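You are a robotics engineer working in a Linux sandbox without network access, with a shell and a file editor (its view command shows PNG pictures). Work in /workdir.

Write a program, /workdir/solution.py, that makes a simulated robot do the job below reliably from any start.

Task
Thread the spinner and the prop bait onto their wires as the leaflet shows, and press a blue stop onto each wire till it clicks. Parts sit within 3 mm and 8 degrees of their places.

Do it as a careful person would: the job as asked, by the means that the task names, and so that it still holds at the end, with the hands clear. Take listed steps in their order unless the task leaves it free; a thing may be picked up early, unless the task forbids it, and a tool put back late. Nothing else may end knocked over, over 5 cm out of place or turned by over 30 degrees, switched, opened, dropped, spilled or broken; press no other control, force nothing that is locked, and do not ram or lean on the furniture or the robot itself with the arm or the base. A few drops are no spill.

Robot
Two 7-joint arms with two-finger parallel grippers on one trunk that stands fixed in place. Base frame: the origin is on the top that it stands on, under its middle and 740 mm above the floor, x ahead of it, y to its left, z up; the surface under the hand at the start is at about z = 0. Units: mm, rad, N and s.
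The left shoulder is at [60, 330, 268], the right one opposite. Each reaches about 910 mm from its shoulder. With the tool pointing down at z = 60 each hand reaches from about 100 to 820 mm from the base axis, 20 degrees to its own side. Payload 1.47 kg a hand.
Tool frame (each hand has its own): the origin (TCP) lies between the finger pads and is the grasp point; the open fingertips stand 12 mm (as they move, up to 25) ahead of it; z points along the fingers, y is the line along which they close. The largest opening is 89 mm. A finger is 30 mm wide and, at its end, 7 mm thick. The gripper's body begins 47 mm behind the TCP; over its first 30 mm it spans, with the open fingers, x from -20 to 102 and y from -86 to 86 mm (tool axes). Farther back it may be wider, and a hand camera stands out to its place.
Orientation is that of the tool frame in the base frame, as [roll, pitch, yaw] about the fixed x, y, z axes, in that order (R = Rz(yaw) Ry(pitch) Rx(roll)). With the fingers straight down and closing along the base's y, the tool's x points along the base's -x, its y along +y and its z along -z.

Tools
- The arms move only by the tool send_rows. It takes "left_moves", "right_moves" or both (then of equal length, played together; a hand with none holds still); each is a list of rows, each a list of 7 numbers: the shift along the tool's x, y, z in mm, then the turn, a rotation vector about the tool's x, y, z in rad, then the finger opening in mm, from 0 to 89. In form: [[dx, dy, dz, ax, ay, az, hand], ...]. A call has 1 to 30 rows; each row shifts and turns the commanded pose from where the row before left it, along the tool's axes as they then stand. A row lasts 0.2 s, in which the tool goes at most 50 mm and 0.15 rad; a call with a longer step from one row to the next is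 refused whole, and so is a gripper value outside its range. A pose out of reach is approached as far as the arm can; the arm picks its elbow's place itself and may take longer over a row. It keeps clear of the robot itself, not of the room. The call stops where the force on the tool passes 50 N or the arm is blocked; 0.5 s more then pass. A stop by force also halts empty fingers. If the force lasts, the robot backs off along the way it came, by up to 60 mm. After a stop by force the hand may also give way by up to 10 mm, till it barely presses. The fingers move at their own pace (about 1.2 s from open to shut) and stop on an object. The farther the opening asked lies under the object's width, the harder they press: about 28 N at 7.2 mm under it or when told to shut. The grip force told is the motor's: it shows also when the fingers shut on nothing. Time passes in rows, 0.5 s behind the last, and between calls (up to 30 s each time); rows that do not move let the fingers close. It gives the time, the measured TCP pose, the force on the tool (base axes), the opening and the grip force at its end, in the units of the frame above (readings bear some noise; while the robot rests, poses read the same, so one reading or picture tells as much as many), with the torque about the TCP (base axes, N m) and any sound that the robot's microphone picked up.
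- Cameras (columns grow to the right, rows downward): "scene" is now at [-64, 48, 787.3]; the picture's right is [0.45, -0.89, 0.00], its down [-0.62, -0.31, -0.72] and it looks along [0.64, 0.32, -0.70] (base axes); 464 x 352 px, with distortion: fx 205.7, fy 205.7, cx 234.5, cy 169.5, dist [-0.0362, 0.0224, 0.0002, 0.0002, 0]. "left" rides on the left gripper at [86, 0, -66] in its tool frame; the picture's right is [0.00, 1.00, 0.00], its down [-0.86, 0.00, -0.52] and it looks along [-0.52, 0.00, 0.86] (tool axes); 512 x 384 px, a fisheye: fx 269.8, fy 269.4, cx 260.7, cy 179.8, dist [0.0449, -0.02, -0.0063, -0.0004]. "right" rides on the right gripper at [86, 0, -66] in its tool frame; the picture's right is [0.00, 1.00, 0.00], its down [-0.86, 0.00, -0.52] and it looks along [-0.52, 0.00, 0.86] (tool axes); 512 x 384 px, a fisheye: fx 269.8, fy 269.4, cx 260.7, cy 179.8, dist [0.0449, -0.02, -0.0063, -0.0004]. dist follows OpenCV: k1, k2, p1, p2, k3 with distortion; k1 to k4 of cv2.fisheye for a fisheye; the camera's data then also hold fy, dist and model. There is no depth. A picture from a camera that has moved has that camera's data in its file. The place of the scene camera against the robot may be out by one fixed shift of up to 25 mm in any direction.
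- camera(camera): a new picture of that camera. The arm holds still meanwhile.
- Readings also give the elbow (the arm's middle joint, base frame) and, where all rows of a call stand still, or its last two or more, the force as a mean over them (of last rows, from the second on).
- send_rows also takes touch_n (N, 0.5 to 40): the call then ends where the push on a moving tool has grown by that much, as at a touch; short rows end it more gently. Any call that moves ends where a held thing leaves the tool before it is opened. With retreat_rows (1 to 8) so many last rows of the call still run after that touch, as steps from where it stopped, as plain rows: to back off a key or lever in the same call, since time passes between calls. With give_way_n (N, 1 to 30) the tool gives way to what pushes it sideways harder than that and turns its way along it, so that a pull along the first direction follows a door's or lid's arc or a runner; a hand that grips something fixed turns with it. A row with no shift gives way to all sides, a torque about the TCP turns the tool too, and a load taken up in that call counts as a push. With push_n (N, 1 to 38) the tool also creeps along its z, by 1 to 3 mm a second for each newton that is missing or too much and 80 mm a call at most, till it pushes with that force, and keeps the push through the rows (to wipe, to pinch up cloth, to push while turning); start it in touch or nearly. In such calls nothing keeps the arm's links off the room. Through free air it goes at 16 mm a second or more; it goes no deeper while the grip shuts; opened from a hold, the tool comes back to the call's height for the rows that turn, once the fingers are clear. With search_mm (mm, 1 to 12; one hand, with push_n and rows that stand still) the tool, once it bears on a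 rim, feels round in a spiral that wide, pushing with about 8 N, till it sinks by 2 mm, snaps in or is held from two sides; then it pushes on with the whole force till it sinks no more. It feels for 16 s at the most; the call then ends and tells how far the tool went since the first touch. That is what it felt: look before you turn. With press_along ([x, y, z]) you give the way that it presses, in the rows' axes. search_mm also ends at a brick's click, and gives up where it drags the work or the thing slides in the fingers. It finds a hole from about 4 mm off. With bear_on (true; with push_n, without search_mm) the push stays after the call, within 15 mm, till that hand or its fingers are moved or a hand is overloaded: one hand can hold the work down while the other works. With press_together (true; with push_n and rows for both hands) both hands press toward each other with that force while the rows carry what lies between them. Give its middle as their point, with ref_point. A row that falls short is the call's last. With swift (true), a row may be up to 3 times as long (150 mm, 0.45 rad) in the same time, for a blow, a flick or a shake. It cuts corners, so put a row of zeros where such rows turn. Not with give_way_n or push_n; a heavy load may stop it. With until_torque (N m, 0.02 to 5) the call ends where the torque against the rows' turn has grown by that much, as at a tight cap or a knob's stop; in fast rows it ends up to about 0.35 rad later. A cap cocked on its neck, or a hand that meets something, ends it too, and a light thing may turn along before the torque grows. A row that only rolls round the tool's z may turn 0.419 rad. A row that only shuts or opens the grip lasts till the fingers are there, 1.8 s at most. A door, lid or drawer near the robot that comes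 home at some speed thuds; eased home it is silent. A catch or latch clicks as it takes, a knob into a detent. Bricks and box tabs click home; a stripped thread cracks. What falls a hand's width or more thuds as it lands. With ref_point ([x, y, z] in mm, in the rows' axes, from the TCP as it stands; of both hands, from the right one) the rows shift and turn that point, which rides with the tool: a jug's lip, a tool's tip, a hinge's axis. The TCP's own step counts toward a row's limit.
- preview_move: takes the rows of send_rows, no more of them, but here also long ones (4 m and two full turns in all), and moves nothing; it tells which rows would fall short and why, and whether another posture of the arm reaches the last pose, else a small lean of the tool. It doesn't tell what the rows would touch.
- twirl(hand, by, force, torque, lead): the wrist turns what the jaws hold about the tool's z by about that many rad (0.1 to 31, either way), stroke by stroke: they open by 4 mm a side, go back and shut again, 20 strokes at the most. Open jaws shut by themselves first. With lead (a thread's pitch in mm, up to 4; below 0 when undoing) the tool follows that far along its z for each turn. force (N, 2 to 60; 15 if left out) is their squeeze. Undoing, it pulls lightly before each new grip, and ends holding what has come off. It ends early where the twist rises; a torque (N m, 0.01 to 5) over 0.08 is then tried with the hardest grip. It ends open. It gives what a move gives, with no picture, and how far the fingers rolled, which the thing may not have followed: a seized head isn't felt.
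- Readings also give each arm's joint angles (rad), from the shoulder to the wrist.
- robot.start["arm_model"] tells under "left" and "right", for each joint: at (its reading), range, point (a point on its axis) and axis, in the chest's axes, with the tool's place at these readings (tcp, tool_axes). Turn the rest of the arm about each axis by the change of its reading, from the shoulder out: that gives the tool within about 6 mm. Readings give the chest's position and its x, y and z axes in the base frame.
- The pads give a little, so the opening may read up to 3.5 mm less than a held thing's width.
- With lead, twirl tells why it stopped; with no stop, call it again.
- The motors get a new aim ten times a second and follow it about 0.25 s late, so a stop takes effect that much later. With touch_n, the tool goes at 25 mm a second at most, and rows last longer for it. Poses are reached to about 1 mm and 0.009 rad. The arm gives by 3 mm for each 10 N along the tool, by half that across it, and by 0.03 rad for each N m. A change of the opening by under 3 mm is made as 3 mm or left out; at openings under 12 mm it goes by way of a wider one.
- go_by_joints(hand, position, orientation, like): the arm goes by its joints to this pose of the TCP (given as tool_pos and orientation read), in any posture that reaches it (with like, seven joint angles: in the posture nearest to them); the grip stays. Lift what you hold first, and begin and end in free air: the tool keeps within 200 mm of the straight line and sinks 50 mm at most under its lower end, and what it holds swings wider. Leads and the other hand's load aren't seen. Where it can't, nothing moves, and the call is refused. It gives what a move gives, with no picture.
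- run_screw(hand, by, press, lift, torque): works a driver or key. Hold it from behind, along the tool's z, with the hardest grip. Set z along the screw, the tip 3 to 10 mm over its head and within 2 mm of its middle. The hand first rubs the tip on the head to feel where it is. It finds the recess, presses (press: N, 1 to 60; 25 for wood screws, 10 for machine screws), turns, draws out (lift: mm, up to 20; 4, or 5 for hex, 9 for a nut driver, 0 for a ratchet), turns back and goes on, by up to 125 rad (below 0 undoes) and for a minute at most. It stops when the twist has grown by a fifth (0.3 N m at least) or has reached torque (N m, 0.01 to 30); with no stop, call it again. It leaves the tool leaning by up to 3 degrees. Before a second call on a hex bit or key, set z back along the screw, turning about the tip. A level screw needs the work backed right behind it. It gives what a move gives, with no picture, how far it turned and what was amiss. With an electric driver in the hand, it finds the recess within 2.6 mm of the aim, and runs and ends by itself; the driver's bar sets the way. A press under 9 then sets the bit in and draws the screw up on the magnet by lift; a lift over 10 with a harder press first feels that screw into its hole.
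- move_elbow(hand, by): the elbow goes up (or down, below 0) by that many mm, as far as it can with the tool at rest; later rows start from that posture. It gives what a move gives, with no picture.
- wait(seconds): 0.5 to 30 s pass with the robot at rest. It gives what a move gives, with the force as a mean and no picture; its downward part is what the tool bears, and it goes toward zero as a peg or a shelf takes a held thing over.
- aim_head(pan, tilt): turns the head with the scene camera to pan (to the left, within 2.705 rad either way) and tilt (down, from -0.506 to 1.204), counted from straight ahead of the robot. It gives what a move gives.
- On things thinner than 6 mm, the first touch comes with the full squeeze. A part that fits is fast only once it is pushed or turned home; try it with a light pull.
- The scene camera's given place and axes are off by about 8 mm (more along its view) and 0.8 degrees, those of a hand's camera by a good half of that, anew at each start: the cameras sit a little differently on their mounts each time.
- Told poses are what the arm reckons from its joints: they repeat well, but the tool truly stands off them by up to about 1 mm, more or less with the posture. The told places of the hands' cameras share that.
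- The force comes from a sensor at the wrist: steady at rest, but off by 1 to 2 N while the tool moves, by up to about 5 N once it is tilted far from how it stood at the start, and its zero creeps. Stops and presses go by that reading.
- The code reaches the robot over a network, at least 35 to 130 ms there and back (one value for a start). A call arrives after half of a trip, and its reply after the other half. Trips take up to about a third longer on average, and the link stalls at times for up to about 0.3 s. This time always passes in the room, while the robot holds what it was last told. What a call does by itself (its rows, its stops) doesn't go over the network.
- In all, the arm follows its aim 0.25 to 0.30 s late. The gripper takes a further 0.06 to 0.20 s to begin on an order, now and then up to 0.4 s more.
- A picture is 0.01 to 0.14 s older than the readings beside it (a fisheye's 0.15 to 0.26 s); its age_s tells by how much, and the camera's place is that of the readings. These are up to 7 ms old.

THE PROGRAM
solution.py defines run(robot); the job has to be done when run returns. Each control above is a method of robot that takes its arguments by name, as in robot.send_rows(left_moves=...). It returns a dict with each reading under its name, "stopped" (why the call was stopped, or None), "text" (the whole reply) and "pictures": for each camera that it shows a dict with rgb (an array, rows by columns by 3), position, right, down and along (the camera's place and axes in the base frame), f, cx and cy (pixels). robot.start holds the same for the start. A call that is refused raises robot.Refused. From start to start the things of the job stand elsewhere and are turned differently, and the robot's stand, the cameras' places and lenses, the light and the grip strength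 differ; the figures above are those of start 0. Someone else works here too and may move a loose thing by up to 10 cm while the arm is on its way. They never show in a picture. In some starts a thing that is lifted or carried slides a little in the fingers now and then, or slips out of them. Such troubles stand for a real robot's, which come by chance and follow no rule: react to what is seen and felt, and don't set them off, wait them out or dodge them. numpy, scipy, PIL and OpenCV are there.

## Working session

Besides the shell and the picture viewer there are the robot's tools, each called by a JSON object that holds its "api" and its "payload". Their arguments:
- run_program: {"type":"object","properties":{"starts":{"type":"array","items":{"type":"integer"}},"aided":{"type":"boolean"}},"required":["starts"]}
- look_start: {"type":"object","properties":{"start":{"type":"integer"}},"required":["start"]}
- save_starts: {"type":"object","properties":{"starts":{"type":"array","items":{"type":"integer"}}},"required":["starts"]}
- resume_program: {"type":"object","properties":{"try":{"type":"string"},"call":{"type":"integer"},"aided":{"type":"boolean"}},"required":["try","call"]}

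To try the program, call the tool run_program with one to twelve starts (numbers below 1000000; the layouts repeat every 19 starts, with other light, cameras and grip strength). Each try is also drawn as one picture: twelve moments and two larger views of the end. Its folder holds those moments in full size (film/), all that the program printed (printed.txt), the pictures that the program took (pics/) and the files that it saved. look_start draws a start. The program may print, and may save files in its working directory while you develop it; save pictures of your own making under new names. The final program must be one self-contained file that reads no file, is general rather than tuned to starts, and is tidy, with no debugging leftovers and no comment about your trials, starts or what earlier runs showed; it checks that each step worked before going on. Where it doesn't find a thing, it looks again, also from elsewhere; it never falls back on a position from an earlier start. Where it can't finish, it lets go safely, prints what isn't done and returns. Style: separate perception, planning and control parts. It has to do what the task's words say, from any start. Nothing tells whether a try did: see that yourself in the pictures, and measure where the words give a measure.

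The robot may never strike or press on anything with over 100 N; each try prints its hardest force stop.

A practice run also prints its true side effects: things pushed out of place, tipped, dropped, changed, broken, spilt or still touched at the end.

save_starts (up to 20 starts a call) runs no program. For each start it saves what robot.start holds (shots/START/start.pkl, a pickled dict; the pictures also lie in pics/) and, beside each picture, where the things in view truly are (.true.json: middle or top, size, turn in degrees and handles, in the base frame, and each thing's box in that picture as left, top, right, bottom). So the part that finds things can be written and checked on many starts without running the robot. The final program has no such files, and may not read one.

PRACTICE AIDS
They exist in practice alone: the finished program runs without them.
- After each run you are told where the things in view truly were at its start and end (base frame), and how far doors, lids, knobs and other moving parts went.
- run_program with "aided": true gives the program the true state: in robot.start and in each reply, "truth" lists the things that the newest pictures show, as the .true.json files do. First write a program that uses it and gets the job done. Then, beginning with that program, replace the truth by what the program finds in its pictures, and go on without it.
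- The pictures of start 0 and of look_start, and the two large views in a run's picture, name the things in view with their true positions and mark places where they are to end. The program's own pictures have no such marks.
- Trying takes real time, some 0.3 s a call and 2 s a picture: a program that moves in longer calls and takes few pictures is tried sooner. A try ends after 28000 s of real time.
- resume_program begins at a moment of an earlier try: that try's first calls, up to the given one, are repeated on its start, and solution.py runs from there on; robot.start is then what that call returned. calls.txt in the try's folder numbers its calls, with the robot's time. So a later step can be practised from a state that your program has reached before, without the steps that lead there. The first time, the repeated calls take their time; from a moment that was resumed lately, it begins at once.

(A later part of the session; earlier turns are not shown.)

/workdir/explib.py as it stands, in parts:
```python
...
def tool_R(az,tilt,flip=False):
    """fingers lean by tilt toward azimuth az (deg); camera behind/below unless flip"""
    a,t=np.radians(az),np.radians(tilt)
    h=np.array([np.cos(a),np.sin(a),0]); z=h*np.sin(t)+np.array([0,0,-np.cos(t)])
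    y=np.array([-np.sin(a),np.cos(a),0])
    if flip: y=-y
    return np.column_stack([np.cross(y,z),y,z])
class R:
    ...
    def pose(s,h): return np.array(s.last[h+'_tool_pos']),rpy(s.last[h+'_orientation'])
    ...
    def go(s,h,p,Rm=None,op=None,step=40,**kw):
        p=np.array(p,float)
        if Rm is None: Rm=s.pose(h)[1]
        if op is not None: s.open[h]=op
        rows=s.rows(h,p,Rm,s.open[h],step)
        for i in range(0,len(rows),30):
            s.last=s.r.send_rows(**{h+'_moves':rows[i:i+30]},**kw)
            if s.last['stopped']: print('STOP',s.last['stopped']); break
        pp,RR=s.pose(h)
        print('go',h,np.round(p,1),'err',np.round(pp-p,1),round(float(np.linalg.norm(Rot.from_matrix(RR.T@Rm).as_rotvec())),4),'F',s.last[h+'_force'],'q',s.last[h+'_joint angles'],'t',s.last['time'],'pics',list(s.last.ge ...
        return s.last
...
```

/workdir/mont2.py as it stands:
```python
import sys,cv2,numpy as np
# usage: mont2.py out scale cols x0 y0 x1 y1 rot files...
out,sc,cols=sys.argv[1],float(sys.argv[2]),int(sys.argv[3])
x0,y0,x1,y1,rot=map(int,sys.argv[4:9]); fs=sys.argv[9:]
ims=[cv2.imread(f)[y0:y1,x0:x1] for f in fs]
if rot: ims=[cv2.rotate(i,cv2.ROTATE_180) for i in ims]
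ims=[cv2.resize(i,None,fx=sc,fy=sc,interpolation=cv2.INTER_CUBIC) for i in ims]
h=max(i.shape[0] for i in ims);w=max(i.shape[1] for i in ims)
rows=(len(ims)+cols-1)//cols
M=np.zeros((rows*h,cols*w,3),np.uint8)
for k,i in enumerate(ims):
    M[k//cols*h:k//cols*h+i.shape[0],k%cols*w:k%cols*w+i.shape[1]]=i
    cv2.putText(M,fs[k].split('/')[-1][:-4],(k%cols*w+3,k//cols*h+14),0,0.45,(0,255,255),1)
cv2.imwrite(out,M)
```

{"api": "run_program", "payload": {"starts": [2], "aided": true}}

```text
start 2: the program ran to its end; ended at 31 s after 23 calls; force stops 0; side effects: none; picture: runs/006_start2/film.png
truly, at the start (base frame, mm): wire holder middle [611.0, 316.0, 88.0], turned -109.0 degrees; lure skirt middle [741.0, 652.0, 21.0], turned 29.0 degrees; bullet weight middle [426.0, 367.0, 14.0], turned 96.0 degrees; red bead middle [422.0, 141.0, 19.0], turned 120.0 degrees; spinner blade middle [850.0, 518.0, 6.0], turned -54.0 degrees; white bead middle [470.0, 223.0, 19.0], turned 30.0 degrees; lure propeller middle [381.0, 252.0, 26.0], turned -142.0 degrees; white bead middle [521.0, 417.0, 7.0], turned -89.0 degrees; striped lure body middle [325.0, 293.0, 36.0], turned -105.0 degrees; red bead middle [704.0, 617.0, 19.0], turned 32.0 degrees; lure head middle [439.0, 474.0, 13.0], turned 61.0 degrees; lure propeller middle [419.0, 202.0, 26.0], turned -142.0 degrees; wire stop middle [348.0, 334.0, 19.0], turned -21.0 degrees; lure parts board middle [401.0, 226.0, 14.0], turned -142.0 degrees; blue t-shirt middle [241.0, 24.0, 30.0], its own corners (two of the hem, then the upper outer ends) [[345.0, 79.0, 3.0], [204.0, 67.0, 2.0], [205.0, 47.0, 14.0], [321.0, -2.0, 1.0]], the middle of its top edge [176.0, -1.0, 5.0], 19% lying open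; leaflet middle [777.0, 163.0, 133.0], turned -135.0 degrees
truly, at the end (base frame, mm): wire holder middle [611.0, 316.0, 88.0], turned -109.0 degrees; lure skirt middle [741.0, 652.0, 21.0], turned 29.0 degrees; bullet weight middle [426.0, 367.0, 14.0], turned 96.0 degrees; red bead middle [422.0, 141.0, 19.0], turned 120.0 degrees; spinner blade middle [850.0, 518.0, 6.0], turned -54.0 degrees; white bead middle [470.0, 223.0, 19.0], turned 30.0 degrees; lure propeller middle [381.0, 252.0, 26.0], turned -142.0 degrees; white bead middle [521.0, 417.0, 7.0], turned -89.0 degrees; striped lure body middle [325.0, 293.0, 36.0], turned -105.0 degrees; red bead middle [704.0, 617.0, 19.0], turned 32.0 degrees; lure head middle [439.0, 474.0, 13.0], turned 61.0 degrees; lure propeller middle [419.0, 202.0, 26.0], turned -142.0 degrees; wire stop middle [738.0, 293.0, 7.0], turned 97.0 degrees; wire stop middle [348.0, 334.0, 19.0], turned -21.0 degrees; lure parts board middle [401.0, 226.0, 14.0], turned -142.0 degrees; leaflet middle [777.0, 163.0, 133.0], turned -135.0 degrees
go right [ 300. -250.  400.] err [0.6 0.1 0.9] 0.0022 F [0.1, -0.1, 0.1] q [0.527, -0.719, -0.117, 2.145, -0.077, 1.712, -2.716] t 3.4 pics []
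time: 9.4
left_tool_pos: [346.0, 517.7, 349.8]
left_orientation: [3.14, 0.0, -3.141]
left_force: [0.3, -0.2, 0.1]
left_moment: [0.03, 0.04, -0.01]
left_opening: 88.7
left_grip_force: 0.0
left_joint angles: [-0.806, -0.468, 0.173, 2.129, 0.077, 1.473, 2.482]
left_elbow: [7.1, 262.1, 553.1]
right_tool_pos: [380.4, -19.7, 400.3]
right_orientation: [3.14, 1.309, -1.835]
right_force: [0.4, 0.4, 0.0]
right_moment: [-0.01, 0.01, 0.04]
right_opening: 88.7
right_grip_force: 0.0
right_joint angles: [0.672, -0.641, -0.12, 2.576, 1.527, 0.679, 1.309]
right_elbow: [-40.0, -418.1, 534.0]
chest position: [0.0, -0.1, 268.0]
chest axes: [[1.0, 0.0, 0.0], [0.0, 1.0, 0.0], [0.0, 0.0, 1.0]]
head pan, tilt: [0.569, 0.913]
go right [380. -20. 420.] err [-0.3 -0.6 -0.6] 0.0063 F [0.2, 0.3, -0.3] q [0.501, -0.604, 0.035, 2.388, 0.939, 0.81, 1.892] t 10.7 pics []
[0.019, -0.173, 0.093, 2.135, 0.019, 1.18, 0.103] None
[-0.01, -0.18, 0.119, 2.142, 0.024, 1.176, 1.669] None
[0.031, -0.037, 0.009, 2.243, -0.175, 0.154, 0.201] None
[0.576, 0.649, -0.871, 1.813, -0.391, -0.66, 0.773] None
[0.218, -0.175, -0.094, 2.135, -0.016, 1.182, -1.438] None
```

```bash
cd /workdir; D=$(ls -d runs/* | tail -1); python3 mont2.py tmp/a.png 1.3 3 0 0 512 384 1 $(ls $D/pics/*right.png | tail -n +2)
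```

```text
(no output)
```

View /workdir/tmp/a.png

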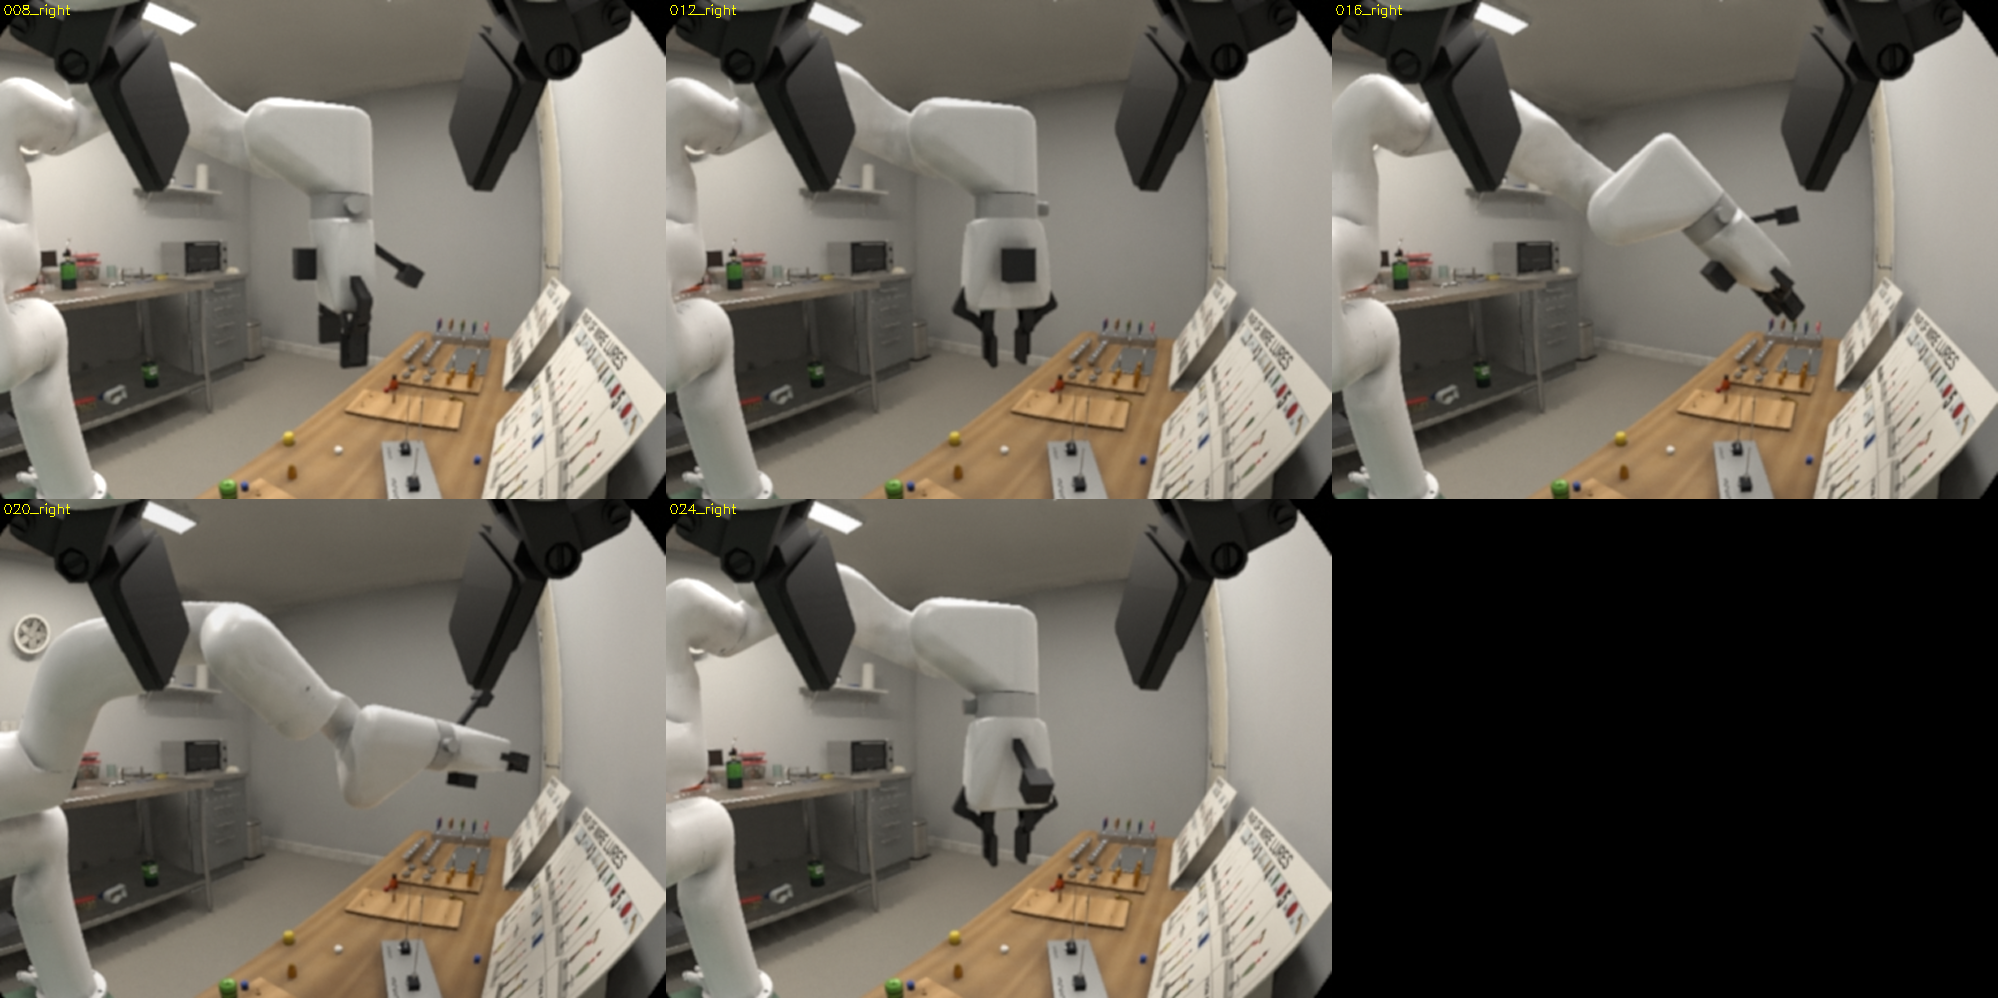

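```bash
cd /workdir; mkdir -p src; cat > src/a_geometry.py <<'E'
"""Threads a spinner and a prop bait onto the two wires of their holder and caps both wires.

The file has five parts: geometry, the models of the parts, perception, planning and control.
Lengths are in mm, angles in rad, forces in N; places are in the robot's base frame.
"""
import itertools
import math
from dataclasses import dataclass, field, replace

import cv2
import numpy as np
from scipy import ndimage
from scipy.optimize import least_squares
from scipy.spatial import cKDTree
from scipy.spatial.transform import Rotation

# ======================================================================================
# Geometry
# ======================================================================================

UP = np.array([0.0, 0.0, 1.0])


def unit(v):
    v = np.asarray(v, float)
    return v / np.maximum(np.linalg.norm(v, axis=-1, keepdims=True), 1e-12)


def norm(v):
    return float(np.linalg.norm(v))


def wrap(angle, period=2 * math.pi):
    return (angle + period / 2) % period - period / 2


def heading(azimuth):
    return np.array([math.cos(azimuth), math.sin(azimuth), 0.0])


def azimuth_of(v):
    return math.atan2(v[1], v[0])


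def angle_between(a, b):
    return math.acos(float(np.clip(unit(a) @ unit(b), -1, 1)))


def turn(rotvec):
    return cv2.Rodrigues(np.asarray(rotvec, float))[0]


def rotvec_of(matrix):
    return Rotation.from_matrix(matrix).as_rotvec()


def turn_onto(a, b):
    """The least turn that takes direction a to direction b."""
    axis = np.cross(a, b)
    if norm(axis) < 1e-9:
        return np.eye(3) if np.dot(a, b) > 0 else turn(frame_along(a)[:, 0] * math.pi)
    return turn(unit(axis) * angle_between(a, b))


def frame_along(z, hint=(1.0, 0.0, 0.0)):
    """Axes whose third is z and whose first lies as near to the hint as it can."""
    z = unit(z)
    x = np.asarray(hint, float) - z * (z @ hint)
    if norm(x) < 1e-3:
        x = np.cross(z, [0.0, 1.0, 0.0]) if abs(z[1]) < 0.9 else np.cross(z, UP)
    x = unit(x)
    return np.column_stack([x, np.cross(z, x), z])


def tool_axes(azimuth, lean):
    """Tool axes with level jaws, the fingers leaning toward the azimuth and the camera on that side."""
    h = heading(azimuth)
    z = h * math.sin(lean) - UP * math.cos(lean)
    x = h * math.cos(lean) + UP * math.sin(lean)
    return np.column_stack([x, np.cross(z, x), z])


@dataclass(frozen=True)
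class Pose:
    p: np.ndarray
    R: np.ndarray

    def __matmul__(self, other):
        return Pose(self.p + self.R @ other.p, self.R @ other.R)

    def inverse(self):
        return Pose(-self.R.T @ self.p, self.R.T)

    def apply(self, points):
        return np.asarray(points) @ self.R.T + self.p

    def local(self, points):
        return (np.asarray(points) - self.p) @ self.R

    def shifted(self, by):
        return Pose(self.p + by, self.R)

    def toward(self, other, share):
        return Pose(self.p + (other.p - self.p) * share,
                    self.R @ turn(rotvec_of(self.R.T @ other.R) * share))

    def gap(self, other):
        """Distance and angle to another pose."""
        return norm(other.p - self.p), norm(rotvec_of(self.R.T @ other.R))
E
cat > dev.py <<'E'
"""development helpers: loads the sources into one namespace"""
import glob,pickle,json,os,sys,time
for _f in sorted(glob.glob('/workdir/src/*.py')):
    exec(compile(open(_f).read(),_f,'exec'))
def load(f): return pickle.load(open(f,'rb'))
E
cat > tmp/t1.py <<'E'
exec(open('/workdir/dev.py').read())
def proj(pic,P):
    Rm=np.column_stack([pic['right'],pic['down'],pic['along']]); c=(P-pic['position'])@Rm
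    r=np.hypot(c[...,0],c[...,1]); th=np.arctan2(r,c[...,2]); k=pic['dist']
    td=th*(1+k[0]*th**2+k[1]*th**4+k[2]*th**6+k[3]*th**8)
    return np.stack([pic['cx']+pic['f']*td*c[...,0]/r,pic['cy']+pic['fy']*td*c[...,1]/r],-1)
outs=[]
for f,ax in [('001',0),('003',1),('007',0)]:
    x,last=load(f'runs/006_start2/cam_{f}_right.pkl'); pic=x['pictures']['right']
    p=np.array(last['left_tool_pos']);Rm=Rotation.from_euler('xyz',last['left_orientation']).as_matrix()
    a=np.arange(-170,131,0.5); z=np.arange(-420,40,0.5)
    A,Z=np.meshgrid(a,z); P=p+A[...,None]*Rm[:,ax]+Z[...,None]*Rm[:,2]
    uv=proj(pic,P).astype(np.float32); im=cv2.remap(pic['rgb'][...,::-1].copy(),uv[...,0],uv[...,1],cv2.INTER_CUBIC)
    for v in range(-150,131,50): cv2.line(im,(2*(v+170),0),(2*(v+170),2000),(0,0,255),1); cv2.putText(im,str(v),(2*(v+170)+2,12),0,.4,(0,255,255))
    for v in range(-400,41,50): cv2.line(im,(0,2*(v+420)),(2000,2*(v+420)),(0,0,255),1); cv2.putText(im,str(v),(2,2*(v+420)-2),0,.4,(0,255,255))
    outs.append(im)
cv2.imwrite('tmp/a.png',np.hstack(outs))
E
python3 tmp/t1.py
```

```text
(no output)
```

View /workdir/tmp/a.png

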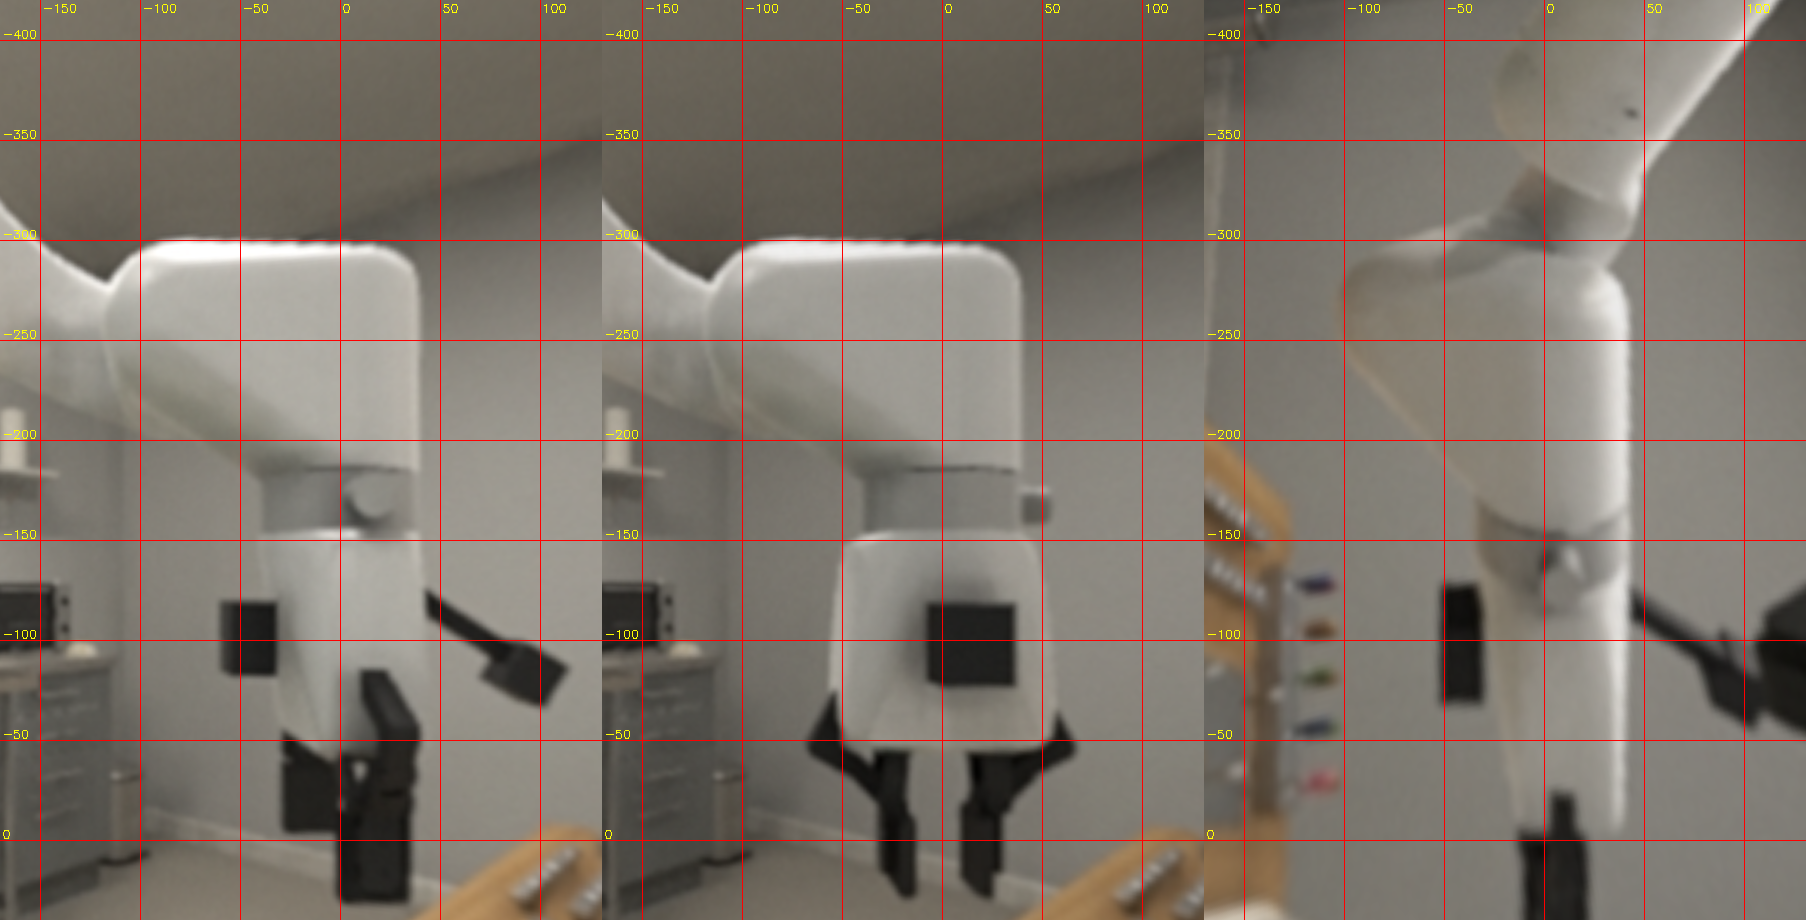

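```bash
cd /workdir; cat > tmp/t2.py <<'E'
exec(open('/workdir/dev.py').read())
np.set_printoptions(precision=4,suppress=True,linewidth=200)
for s in range(8):
    d=load(f'shots/{s}/start.pkl'); pic=d['pictures']['left']
    T=Pose(np.array(d['left_tool_pos']),Rotation.from_euler('xyz',d['left_orientation']).as_matrix())
    C=Pose(pic['position'],np.column_stack([pic['right'],pic['down'],pic['along']]))
    M=T.inverse()@C
    print(s,M.p,M.R[:,2],M.R[:,0],pic['f'],pic['fy'],pic['cx'],pic['cy'],pic['dist'],d['chest position'])
for f in sorted(glob.glob('runs/006_start2/cam*right.pkl'))[:1]:
    x,last=load(f); print(x.keys(), x['truth'][:1] if isinstance(x['truth'],list) else type(x['truth']), last.keys())
E
python3 tmp/t2.py; python3 mont2.py tmp/a.png 1 4 0 150 512 384 0 $(for i in $(seq 0 15); do echo shots/$i/pics/000_left.png; done)
```

```text
0 [ 86.6998   0.642  -66.9991] [-0.5174 -0.0012  0.8558] [-0.0003  1.      0.0012] 269.8 269.4 260.7 179.8 [ 0.0449 -0.02   -0.0063 -0.0004] [0.1, -0.1, 267.8]
1 [ 86.1     -0.0416 -66.9   ] [-0.5177  0.0007  0.8555] [0.0024 1.     0.0006] 269.8 269.4 260.7 179.8 [ 0.0449 -0.02   -0.0063 -0.0004] [0.1, 0.0, 268.1]
2 [ 86.9001  -0.0419 -66.9002] [-0.5177  0.0004  0.8556] [-0.0004  1.     -0.0007] 269.8 269.4 260.7 179.8 [ 0.0449 -0.02   -0.0063 -0.0004] [0.0, -0.1, 268.0]
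3 [ 86.6002   0.0224 -66.9   ] [-0.5173  0.0006  0.8558] [-0.0003  1.     -0.0009] 269.8 269.4 260.7 179.8 [ 0.0449 -0.02   -0.0063 -0.0004] [-0.1, 0.0, 268.0]
4 [ 86.2008   0.5022 -66.6997] [-0.5188 -0.0006  0.8549] [0.0017 1.     0.0018] 269.8 269.4 260.7 179.8 [ 0.0449 -0.02   -0.0063 -0.0004] [-0.0, -0.2, 268.1]
5 [ 84.4282   0.2478 -64.1317] [-0.5182 -0.0015  0.8553] [-0.0004  1.      0.0016] 269.8 269.4 260.7 179.8 [ 0.0449 -0.02   -0.0063 -0.0004] [-0.0, 0.1, 267.9]
6 [ 86.698   -0.6052 -66.701 ] [-0.5159 -0.0006  0.8566] [0.0017 1.     0.0018] 269.8 269.4 260.7 179.8 [ 0.0449 -0.02   -0.0063 -0.0004] [0.0, 0.1, 268.1]
7 [ 86.2002  -0.0898 -66.5   ] [-0.5183  0.0025  0.8552] [ 0.0011  1.     -0.0023] 269.8 269.4 260.7 179.8 [ 0.0449 -0.02   -0.0063 -0.0004] [0.0, 0.0, 268.0]
dict_keys(['stopped', 'text', 'taken', 'truth', 'pictures']) [{'name': 'wire holder', 'centre': [611.0, 316.0, 88.0], 'size': [180.0, 80.0, 176.0], 'yaw': -109.0, 'tilt': 0, 'foot_top_z': [0.0, 176.0]}] dict_keys(['stopped', 'text', 'time', 'left_tool_pos', 'left_orientation', 'left_force', 'left_mean force', 'left_moment', 'left_opening', 'left_grip_force', 'left_joint angles', 'left_elbow', 'right_tool_pos', 'right_orientation', 'right_force', 'right_mean force', 'right_moment', 'right_opening', 'right_grip_force', 'right_joint angles', 'right_elbow', "left joints allow a turn about the tool's z of", 'chest position', 'chest axes', 'head pan, tilt', 'truth', 'pictures'])
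```

View /workdir/tmp/a.png

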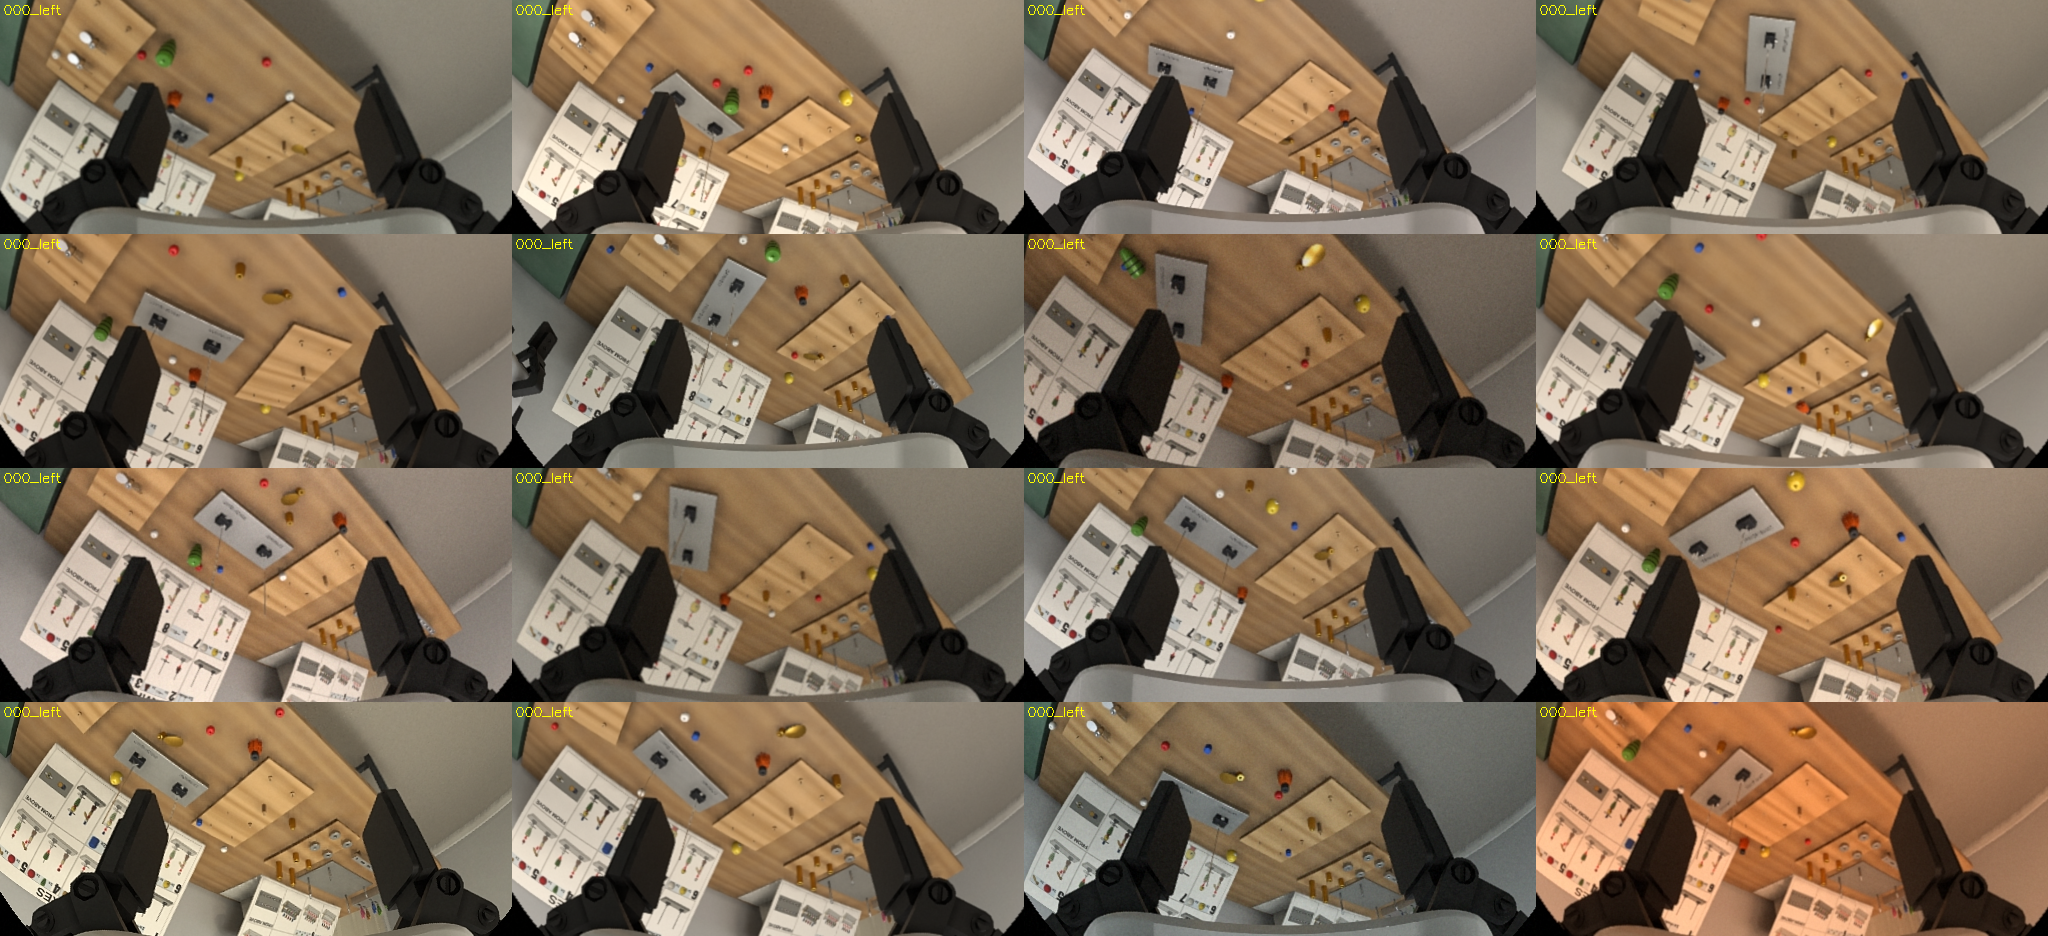

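```bash
cd /workdir; cat > solution.py <<'E'
import sys,os
sys.path.insert(0,'/workdir')
from explib import *
def eul(R): return [float(x) for x in Rot.from_matrix(R).as_euler('xyz')]
def run(robot):
    r=R(robot)
    r.go('right',[330,-200,350])
    Rm=tool_R(0,31,True)
    r.last=robot.go_by_joints(hand='left',position=[520,330,260],orientation=eul(Rm),like=[0,0,0,2,0,1,0])
    r.go('left',[400,230,200],Rm)
    r.go('left',[390,220,75],Rm)
    log=[];cmd=np.zeros(3)
    def mv(*ds):
        nonlocal cmd
        r.last=robot.send_rows(left_moves=[[float(x) for x in Rm.T@np.array(d)]+[0,0,0,89] for d in ds]); cmd=cmd+np.sum(ds,0)
        log.append((cmd.copy(),r.last,robot.camera(camera='left')))
    mv([0,0,0]);mv([0,0,0])
    for i in range(5): mv([0.3,0,0])
    mv([-1.5,0,0])
    for i in range(4): mv([0,0,3],[0,0,-3])
    for i in range(4): mv([0,0,3],[0,0,0],[0,0,-3])
    for i in range(4): mv([3,0,0],[0,0,0],[-3,0,0])
    for i in range(4): mv([-3,0,0],[0,0,0],[3,0,0])
    for i in range(3): mv([0,0,30],[0,0,0],[0,0,-30])
    for i in range(3): mv([0,30,0],[0,0,0],[0,-30,0],[0,0,0])
    for i in range(4): mv([0,1.2,0])
    for i in range(4): mv([0,-1.2,0])
    for i in range(3): mv(*([[0,0,0.5]]*10+[[0,0,-0.5]]*10))
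    pickle.dump(log,open('log.pkl','wb'))
E
```

```text
(no output)
```

{"api": "run_program", "payload": {"starts": [2], "aided": true}}

```text
start 2: the program ran to its end; ended at 70 s after 86 calls; force stops 0; side effects: none; picture: runs/007_start2/film.png
truly, at the start (base frame, mm): wire holder middle [611.0, 316.0, 88.0], turned -109.0 degrees; lure skirt middle [741.0, 652.0, 21.0], turned 29.0 degrees; bullet weight middle [426.0, 367.0, 14.0], turned 96.0 degrees; red bead middle [422.0, 141.0, 19.0], turned 120.0 degrees; spinner blade middle [850.0, 518.0, 6.0], turned -54.0 degrees; white bead middle [470.0, 223.0, 19.0], turned 30.0 degrees; lure propeller middle [381.0, 252.0, 26.0], turned -142.0 degrees; white bead middle [521.0, 417.0, 7.0], turned -89.0 degrees; striped lure body middle [325.0, 293.0, 36.0], turned -105.0 degrees; red bead middle [704.0, 617.0, 19.0], turned 32.0 degrees; lure head middle [439.0, 474.0, 13.0], turned 61.0 degrees; lure propeller middle [419.0, 202.0, 26.0], turned -142.0 degrees; wire stop middle [348.0, 334.0, 19.0], turned -21.0 degrees; lure parts board middle [401.0, 226.0, 14.0], turned -142.0 degrees; blue t-shirt middle [241.0, 24.0, 30.0], its own corners (two of the hem, then the upper outer ends) [[345.0, 79.0, 3.0], [204.0, 67.0, 2.0], [205.0, 47.0, 14.0], [321.0, -2.0, 1.0]], the middle of its top edge [176.0, -1.0, 5.0], 19% lying open; leaflet middle [777.0, 163.0, 133.0], turned -135.0 degrees
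truly, at the end (base frame, mm): wire holder middle [611.0, 316.0, 88.0], turned -109.0 degrees; lure skirt middle [741.0, 652.0, 21.0], turned 29.0 degrees; bullet weight middle [426.0, 367.0, 14.0], turned 96.0 degrees; red bead middle [422.0, 141.0, 19.0], turned 120.0 degrees; spinner blade middle [850.0, 518.0, 6.0], turned -54.0 degrees; white bead middle [470.0, 223.0, 19.0], turned 30.0 degrees; lure propeller middle [381.0, 252.0, 26.0], turned -142.0 degrees; white bead middle [521.0, 417.0, 7.0], turned -89.0 degrees; striped lure body middle [325.0, 293.0, 36.0], turned -105.0 degrees; red bead middle [704.0, 617.0, 19.0], turned 32.0 degrees; lure head middle [439.0, 474.0, 13.0], turned 61.0 degrees; lure propeller middle [419.0, 202.0, 26.0], turned -142.0 degrees; wire stop middle [738.0, 293.0, 7.0], turned 97.0 degrees; wire stop middle [348.0, 334.0, 19.0], turned -21.0 degrees; lure parts board middle [401.0, 226.0, 14.0], turned -142.0 degrees; blue t-shirt middle [241.0, 24.0, 30.0], its own corners (two of the hem, then the upper outer ends) [[345.0, 79.0, 3.0], [204.0, 67.0, 2.0], [205.0, 47.0, 14.0], [321.0, -2.0, 1.0]], the middle of its top edge [176.0, -1.0, 5.0], 19% lying open
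go right [ 330. -200.  350.] err [-0.6 -0.3 -0.3] 0.0041 F [0.5, -0.2, -0.1] q [0.541, -0.611, -0.065, 2.238, -0.035, 1.51, -2.656] t 2.2 pics []
go left [400. 230. 200.] err [-0.5  0.4  0. ] 0.0048 F [-0.3, -0.3, -0.6] q [-0.202, -0.843, 0.689, 2.909, 0.627, 0.487, -0.065] t 7.9 pics []
go left [390. 220.  75.] err [-0.5 -0.1 -0.5] 0.0018 F [0.2, -0.1, -0.4] q [0.674, -0.204, -0.496, 2.829, -1.834, 0.183, 1.946] t 11.0 pics []
```

```bash
cd /workdir; cat > tmp/t3.py <<'E'
exec(open('/workdir/dev.py').read())
np.set_printoptions(precision=2,suppress=True,linewidth=200,sign=' ',floatmode='fixed')
log=load(sorted(glob.glob('runs/*/log.pkl'))[-1])
def C(pic): return Pose(pic['position'],Rotation.from_matrix(np.column_stack([pic['right'],pic['down'],pic['along']])).as_matrix())
def T(d): return Pose(np.array(d['left_tool_pos']),Rotation.from_euler('xyz',d['left_orientation']).as_matrix())
p0=log[0][2]['pictures']['left']; g0=cv2.cvtColor(p0['rgb'],cv2.COLOR_RGB2GRAY).astype(np.float32)
m=np.zeros(g0.shape,np.uint8); m[100:215,170:350]=1
for cmd,d,c in log:
    p=c['pictures']['left']; g=cv2.cvtColor(p['rgb'],cv2.COLOR_RGB2GRAY).astype(np.float32)
    W=np.eye(2,3,dtype=np.float32)
    _,W=cv2.findTransformECC(g0,g,W,cv2.MOTION_TRANSLATION,(3,100,1e-6),m,3)
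    X=C(p0).apply([0,-10,160.]); q=C(p).local(X); pred=(q[:2]/q[2]-np.array([0,-10/160]))*270
    print(cmd,'tool',T(d).p-T(log[0][1]).p,1000*rotvec_of(T(d).R@T(log[0][1]).R.T),'cam',C(p).p-C(p0).p,1000*rotvec_of(C(p).R@C(p0).R.T),'px',W[:,2],'pred',pred)
E
python3 tmp/t3.py
```

```text
[ 0.00  0.00  0.00] tool [ 0.00  0.00  0.00] [ 0.00  0.00  0.00] cam [ 0.00  0.00  0.00] [ 0.00  0.00  0.00] px [ 0.00 -0.00] pred [ 0.00 -0.00]
[ 0.00  0.00  0.00] tool [-0.10  0.00 -0.10] [ 0.00  2.00 -1.00] cam [-0.10  0.00  0.00] [ 0.00  0.10  0.00] px [ 0.02 -0.05] pred [-0.00 -0.20]
[ 0.30  0.00  0.00] tool [-0.10  0.00 -0.10] [ 0.00  2.00 -1.00] cam [-0.10  0.00  0.00] [ 0.00  0.10  0.00] px [ 0.02 -0.04] pred [-0.00 -0.20]
[ 0.60  0.00  0.00] tool [ 1.30 -0.30 -0.10] [ 0.00  2.00 -1.00] cam [ 1.40 -0.40 -0.20] [ 0.35  0.50 -0.40] px [-0.50  2.20] pred [-0.59  2.21]
[ 0.90  0.00  0.00] tool [ 1.30 -0.30  0.00] [ 0.00  2.00 -1.00] cam [ 1.40 -0.40 -0.10] [ 0.20  0.20 -0.40] px [-0.56  2.23] pred [-0.63  2.30]
[ 1.20  0.00  0.00] tool [ 1.30 -0.30  0.00] [ 0.00  2.00 -1.00] cam [ 1.40 -0.40 -0.10] [ 0.20  0.30 -0.40] px [-0.54  2.23] pred [-0.63  2.27]
[ 1.50  0.00  0.00] tool [ 1.30 -0.30  0.00] [ 0.00  2.00 -1.00] cam [ 1.40 -0.40 -0.10] [ 0.20  0.30 -0.40] px [-0.54  2.19] pred [-0.63  2.27]
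[ 0.00  0.00  0.00] tool [-0.10  0.00 -0.20] [ 0.00  2.00 -1.00] cam [ 0.50  0.00  0.30] [ 0.10  0.00 -0.20] px [-0.18 -0.12] pred [ 0.02  0.87]
[ 0.00  0.00  0.00] tool [ 0.50 -0.30  0.30] [ 0.00 -0.00 -1.00] cam [ 0.40 -0.10  0.50] [ 0.20  0.40 -0.50] px [-0.26  0.76] pred [-0.12  0.62]
[ 0.00  0.00  0.00] tool [ 0.70 -0.20  0.30] [ 0.00 -0.00 -1.00] cam [ 0.40 -0.10  0.50] [ 0.30  0.40 -0.60] px [-0.26  1.20] pred [-0.10  0.62]
[ 0.00  0.00  0.00] tool [ 0.40 -0.20  0.10] [ 0.00  2.00 -1.00] cam [ 0.40 -0.10  0.20] [ 0.20  0.40 -0.40] px [-0.15  0.48] pred [-0.12  0.59]
[ 0.00  0.00  0.00] tool [ 0.60 -0.20  0.00] [ 0.00  2.00 -1.00] cam [ 0.60  0.00  0.20] [ 0.30  0.50 -0.40] px [-0.11  0.66] pred [ 0.08  0.90]
[ 0.00  0.00  0.00] tool [ 0.60 -0.20  0.40] [-1.01  0.00 -1.61] cam [ 0.50  0.00  0.50] [ 0.10  0.30 -0.60] px [-0.15  1.00] pred [ 0.02  0.81]
[ 0.00  0.00  0.00] tool [ 0.60 -0.10  0.80] [-1.01  0.00 -1.61] cam [ 0.40  0.00  0.80] [-0.00 -0.10 -0.45] px [-0.14  1.24] pred [-0.01  0.78]
[ 0.00  0.00  0.00] tool [ 0.20 -0.10  0.10] [-1.01  0.00 -1.61] cam [ 0.10  0.10  0.20] [ 0.10  0.40 -0.40] px [ 0.01  0.28] pred [ 0.19  0.08]
[ 0.00  0.00  0.00] tool [ 0.60 -0.10  0.80] [ 0.00 -0.00 -1.00] cam [ 0.50 -0.10  0.80] [ 0.20  0.30 -0.40] px [-0.08  1.21] pred [-0.12  0.84]
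[ 0.00  0.00  0.00] tool [ 0.60  0.00  0.60] [-1.01  0.00 -1.61] cam [ 0.50  0.00  0.60] [-0.00  0.05 -0.40] px [ 0.09  1.15] pred [-0.01  0.89]
[ 0.00  0.00  0.00] tool [ 0.40 -0.80  0.30] [-1.01  0.00 -1.61] cam [ 0.40 -0.70  0.50] [ 0.10  0.00 -0.50] px [-1.19  0.79] pred [-1.16  0.73]
[ 0.00  0.00  0.00] tool [ 0.70  0.00  0.60] [ 0.00 -0.00 -1.00] cam [ 0.70  0.30  0.70] [ 0.10  0.00 -0.30] px [-0.07  1.36] pred [ 0.53  1.25]
[ 0.00  0.00  0.00] tool [ 0.60 -0.70  0.40] [-1.01  0.00 -1.61] cam [ 0.70 -0.50  0.40] [-0.20  0.10 -0.70] px [-1.09  1.07] pred [-0.91  1.19]
[ 0.00  0.00  0.00] tool [ 0.50 -0.80  0.30] [ 0.00  2.00 -1.00] cam [ 0.70 -0.50  0.30] [-0.10  0.40 -0.30] px [-1.27  0.82] pred [-0.87  1.10]
[ 0.00  0.00  0.00] tool [ 0.40 -0.70  0.10] [ 0.00  2.00 -1.00] cam [ 0.60 -0.50  0.10] [ 0.00  0.50 -0.40] px [-0.96  0.62] pred [-0.85  0.89]
[ 0.00  0.00  0.00] tool [ 0.30 -0.60  0.00] [ 0.00  2.00 -1.00] cam [ 0.50 -0.40  0.00] [ 0.00  0.50 -0.30] px [-0.89  0.45] pred [-0.68  0.71]
[ 0.00  0.00  0.00] tool [ 0.30 -0.60 -0.10] [ 0.00  2.00 -1.00] cam [ 0.50 -0.40 -0.10] [ 0.00  0.50 -0.30] px [-0.79  0.42] pred [-0.68  0.70]
[ 0.00  0.00  0.00] tool [ 0.50 -0.30  0.70] [-1.87 -2.00 -0.13] cam [ 0.50  0.10  0.50] [-0.30 -0.60 -0.40] px [-1.06  1.02] pred [ 0.08  1.06]
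[ 0.00  0.00  0.00] tool [ 0.40 -0.20 -0.20] [-1.87  2.00 -2.13] cam [ 0.60 -0.10  0.00] [-0.10  0.30 -0.30] px [-0.20  1.08] pred [-0.20  0.93]
[ 0.00  0.00  0.00] tool [ 0.30 -0.40  0.30] [-1.01  0.00 -1.61] cam [ 0.10  0.10  0.20] [-0.10  0.10 -0.70] px [-0.91  1.10] pred [ 0.13  0.16]
[ 0.00  0.00  0.00] tool [ 0.20 -0.10  0.60] [ 0.00  2.00 -1.00] cam [ 0.40  0.00  0.70] [ 0.40  0.50  0.00] px [ 0.06  0.45] pred [ 0.11  0.61]
[ 0.00  0.00  0.00] tool [ 0.50 -0.30 -0.20] [ 0.00  2.00 -1.00] cam [ 0.70 -0.40  0.00] [ 0.30  0.40  0.20] px [-0.27  0.73] pred [-0.59  1.07]
[ 0.00  0.00  0.00] tool [ 0.30 -0.60  0.10] [ 0.00  2.00 -1.00] cam [ 0.50 -0.70  0.30] [ 0.30  0.40 -0.40] px [-0.54  0.49] pred [-1.10  0.77]
[ 0.00  1.20  0.00] tool [ 0.50  1.40  0.20] [-1.71  0.00 -2.03] cam [ 0.60  1.60  0.50] [ 0.10  0.10 -0.10] px [ 1.41  0.41] pred [ 2.72  1.03]
[ 0.00  2.40  0.00] tool [ 0.20  2.30  0.30] [ 0.00 -0.00 -1.00] cam [ 0.10  2.30  0.50] [ 0.30  0.20 -0.10] px [ 3.94  0.14] pred [ 3.95  0.16]
[ 0.00  3.60  0.00] tool [ 0.30  3.90 -0.10] [ 0.00 -0.00 -1.00] cam [ 0.30  3.70  0.30] [ 0.20  0.30 -0.10] px [ 6.25  0.46] pred [ 6.29  0.45]
[ 0.00  4.80  0.00] tool [-0.10  4.50  0.20] [ 0.00 -0.00 -1.00] cam [-0.10  4.40  0.20] [-0.00 -0.20 -0.10] px [ 7.78 -0.29] pred [ 7.41 -0.10]
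[ 0.00  3.60  0.00] tool [ 0.40  3.60  0.10] [ 0.00  1.00 -1.00] cam [ 0.60  3.40  0.30] [ 0.30  0.20 -0.30] px [ 6.05  0.59] pred [ 5.80  0.98]
[ 0.00  2.40  0.00] tool [ 0.00  2.40  0.10] [ 0.00  1.00 -1.00] cam [ 0.10  2.10  0.20] [ 0.40  0.30 -0.10] px [ 3.91  0.17] pred [ 3.65  0.11]
[ 0.00  1.20  0.00] tool [ 0.50  1.40  0.00] [ 0.00  1.00 -1.00] cam [ 0.70  1.50  0.10] [ 0.30  0.30 -0.15] px [ 2.18  0.95] pred [ 2.61  1.11]
[ 0.00 -0.00  0.00] tool [ 0.20 -0.10 -0.10] [ 0.00  1.00 -1.00] cam [ 0.30  0.00  0.10] [ 0.40  0.50 -0.30] px [-0.13  0.58] pred [ 0.10  0.38]
[ 0.00 -0.00  0.00] tool [ 0.10  0.10 -0.50] [ 0.00  1.00 -1.00] cam [ 0.40  0.20 -0.20] [ 0.30  0.80 -0.30] px [ 0.09  0.75] pred [ 0.41  0.44]
[ 0.00 -0.00  0.00] tool [ 0.40  0.20  0.40] [ 0.00 -0.00 -1.00] cam [ 0.40  0.30  0.60] [ 0.20  0.30 -0.20] px [ 0.19  0.87] pred [ 0.56  0.65]
[ 0.00 -0.00  0.00] tool [ 0.30 -0.10  0.30] [-0.86  0.00 -1.52] cam [ 0.30  0.00  0.50] [ 0.20  0.20 -0.20] px [-0.23  0.79] pred [ 0.05  0.50]
```

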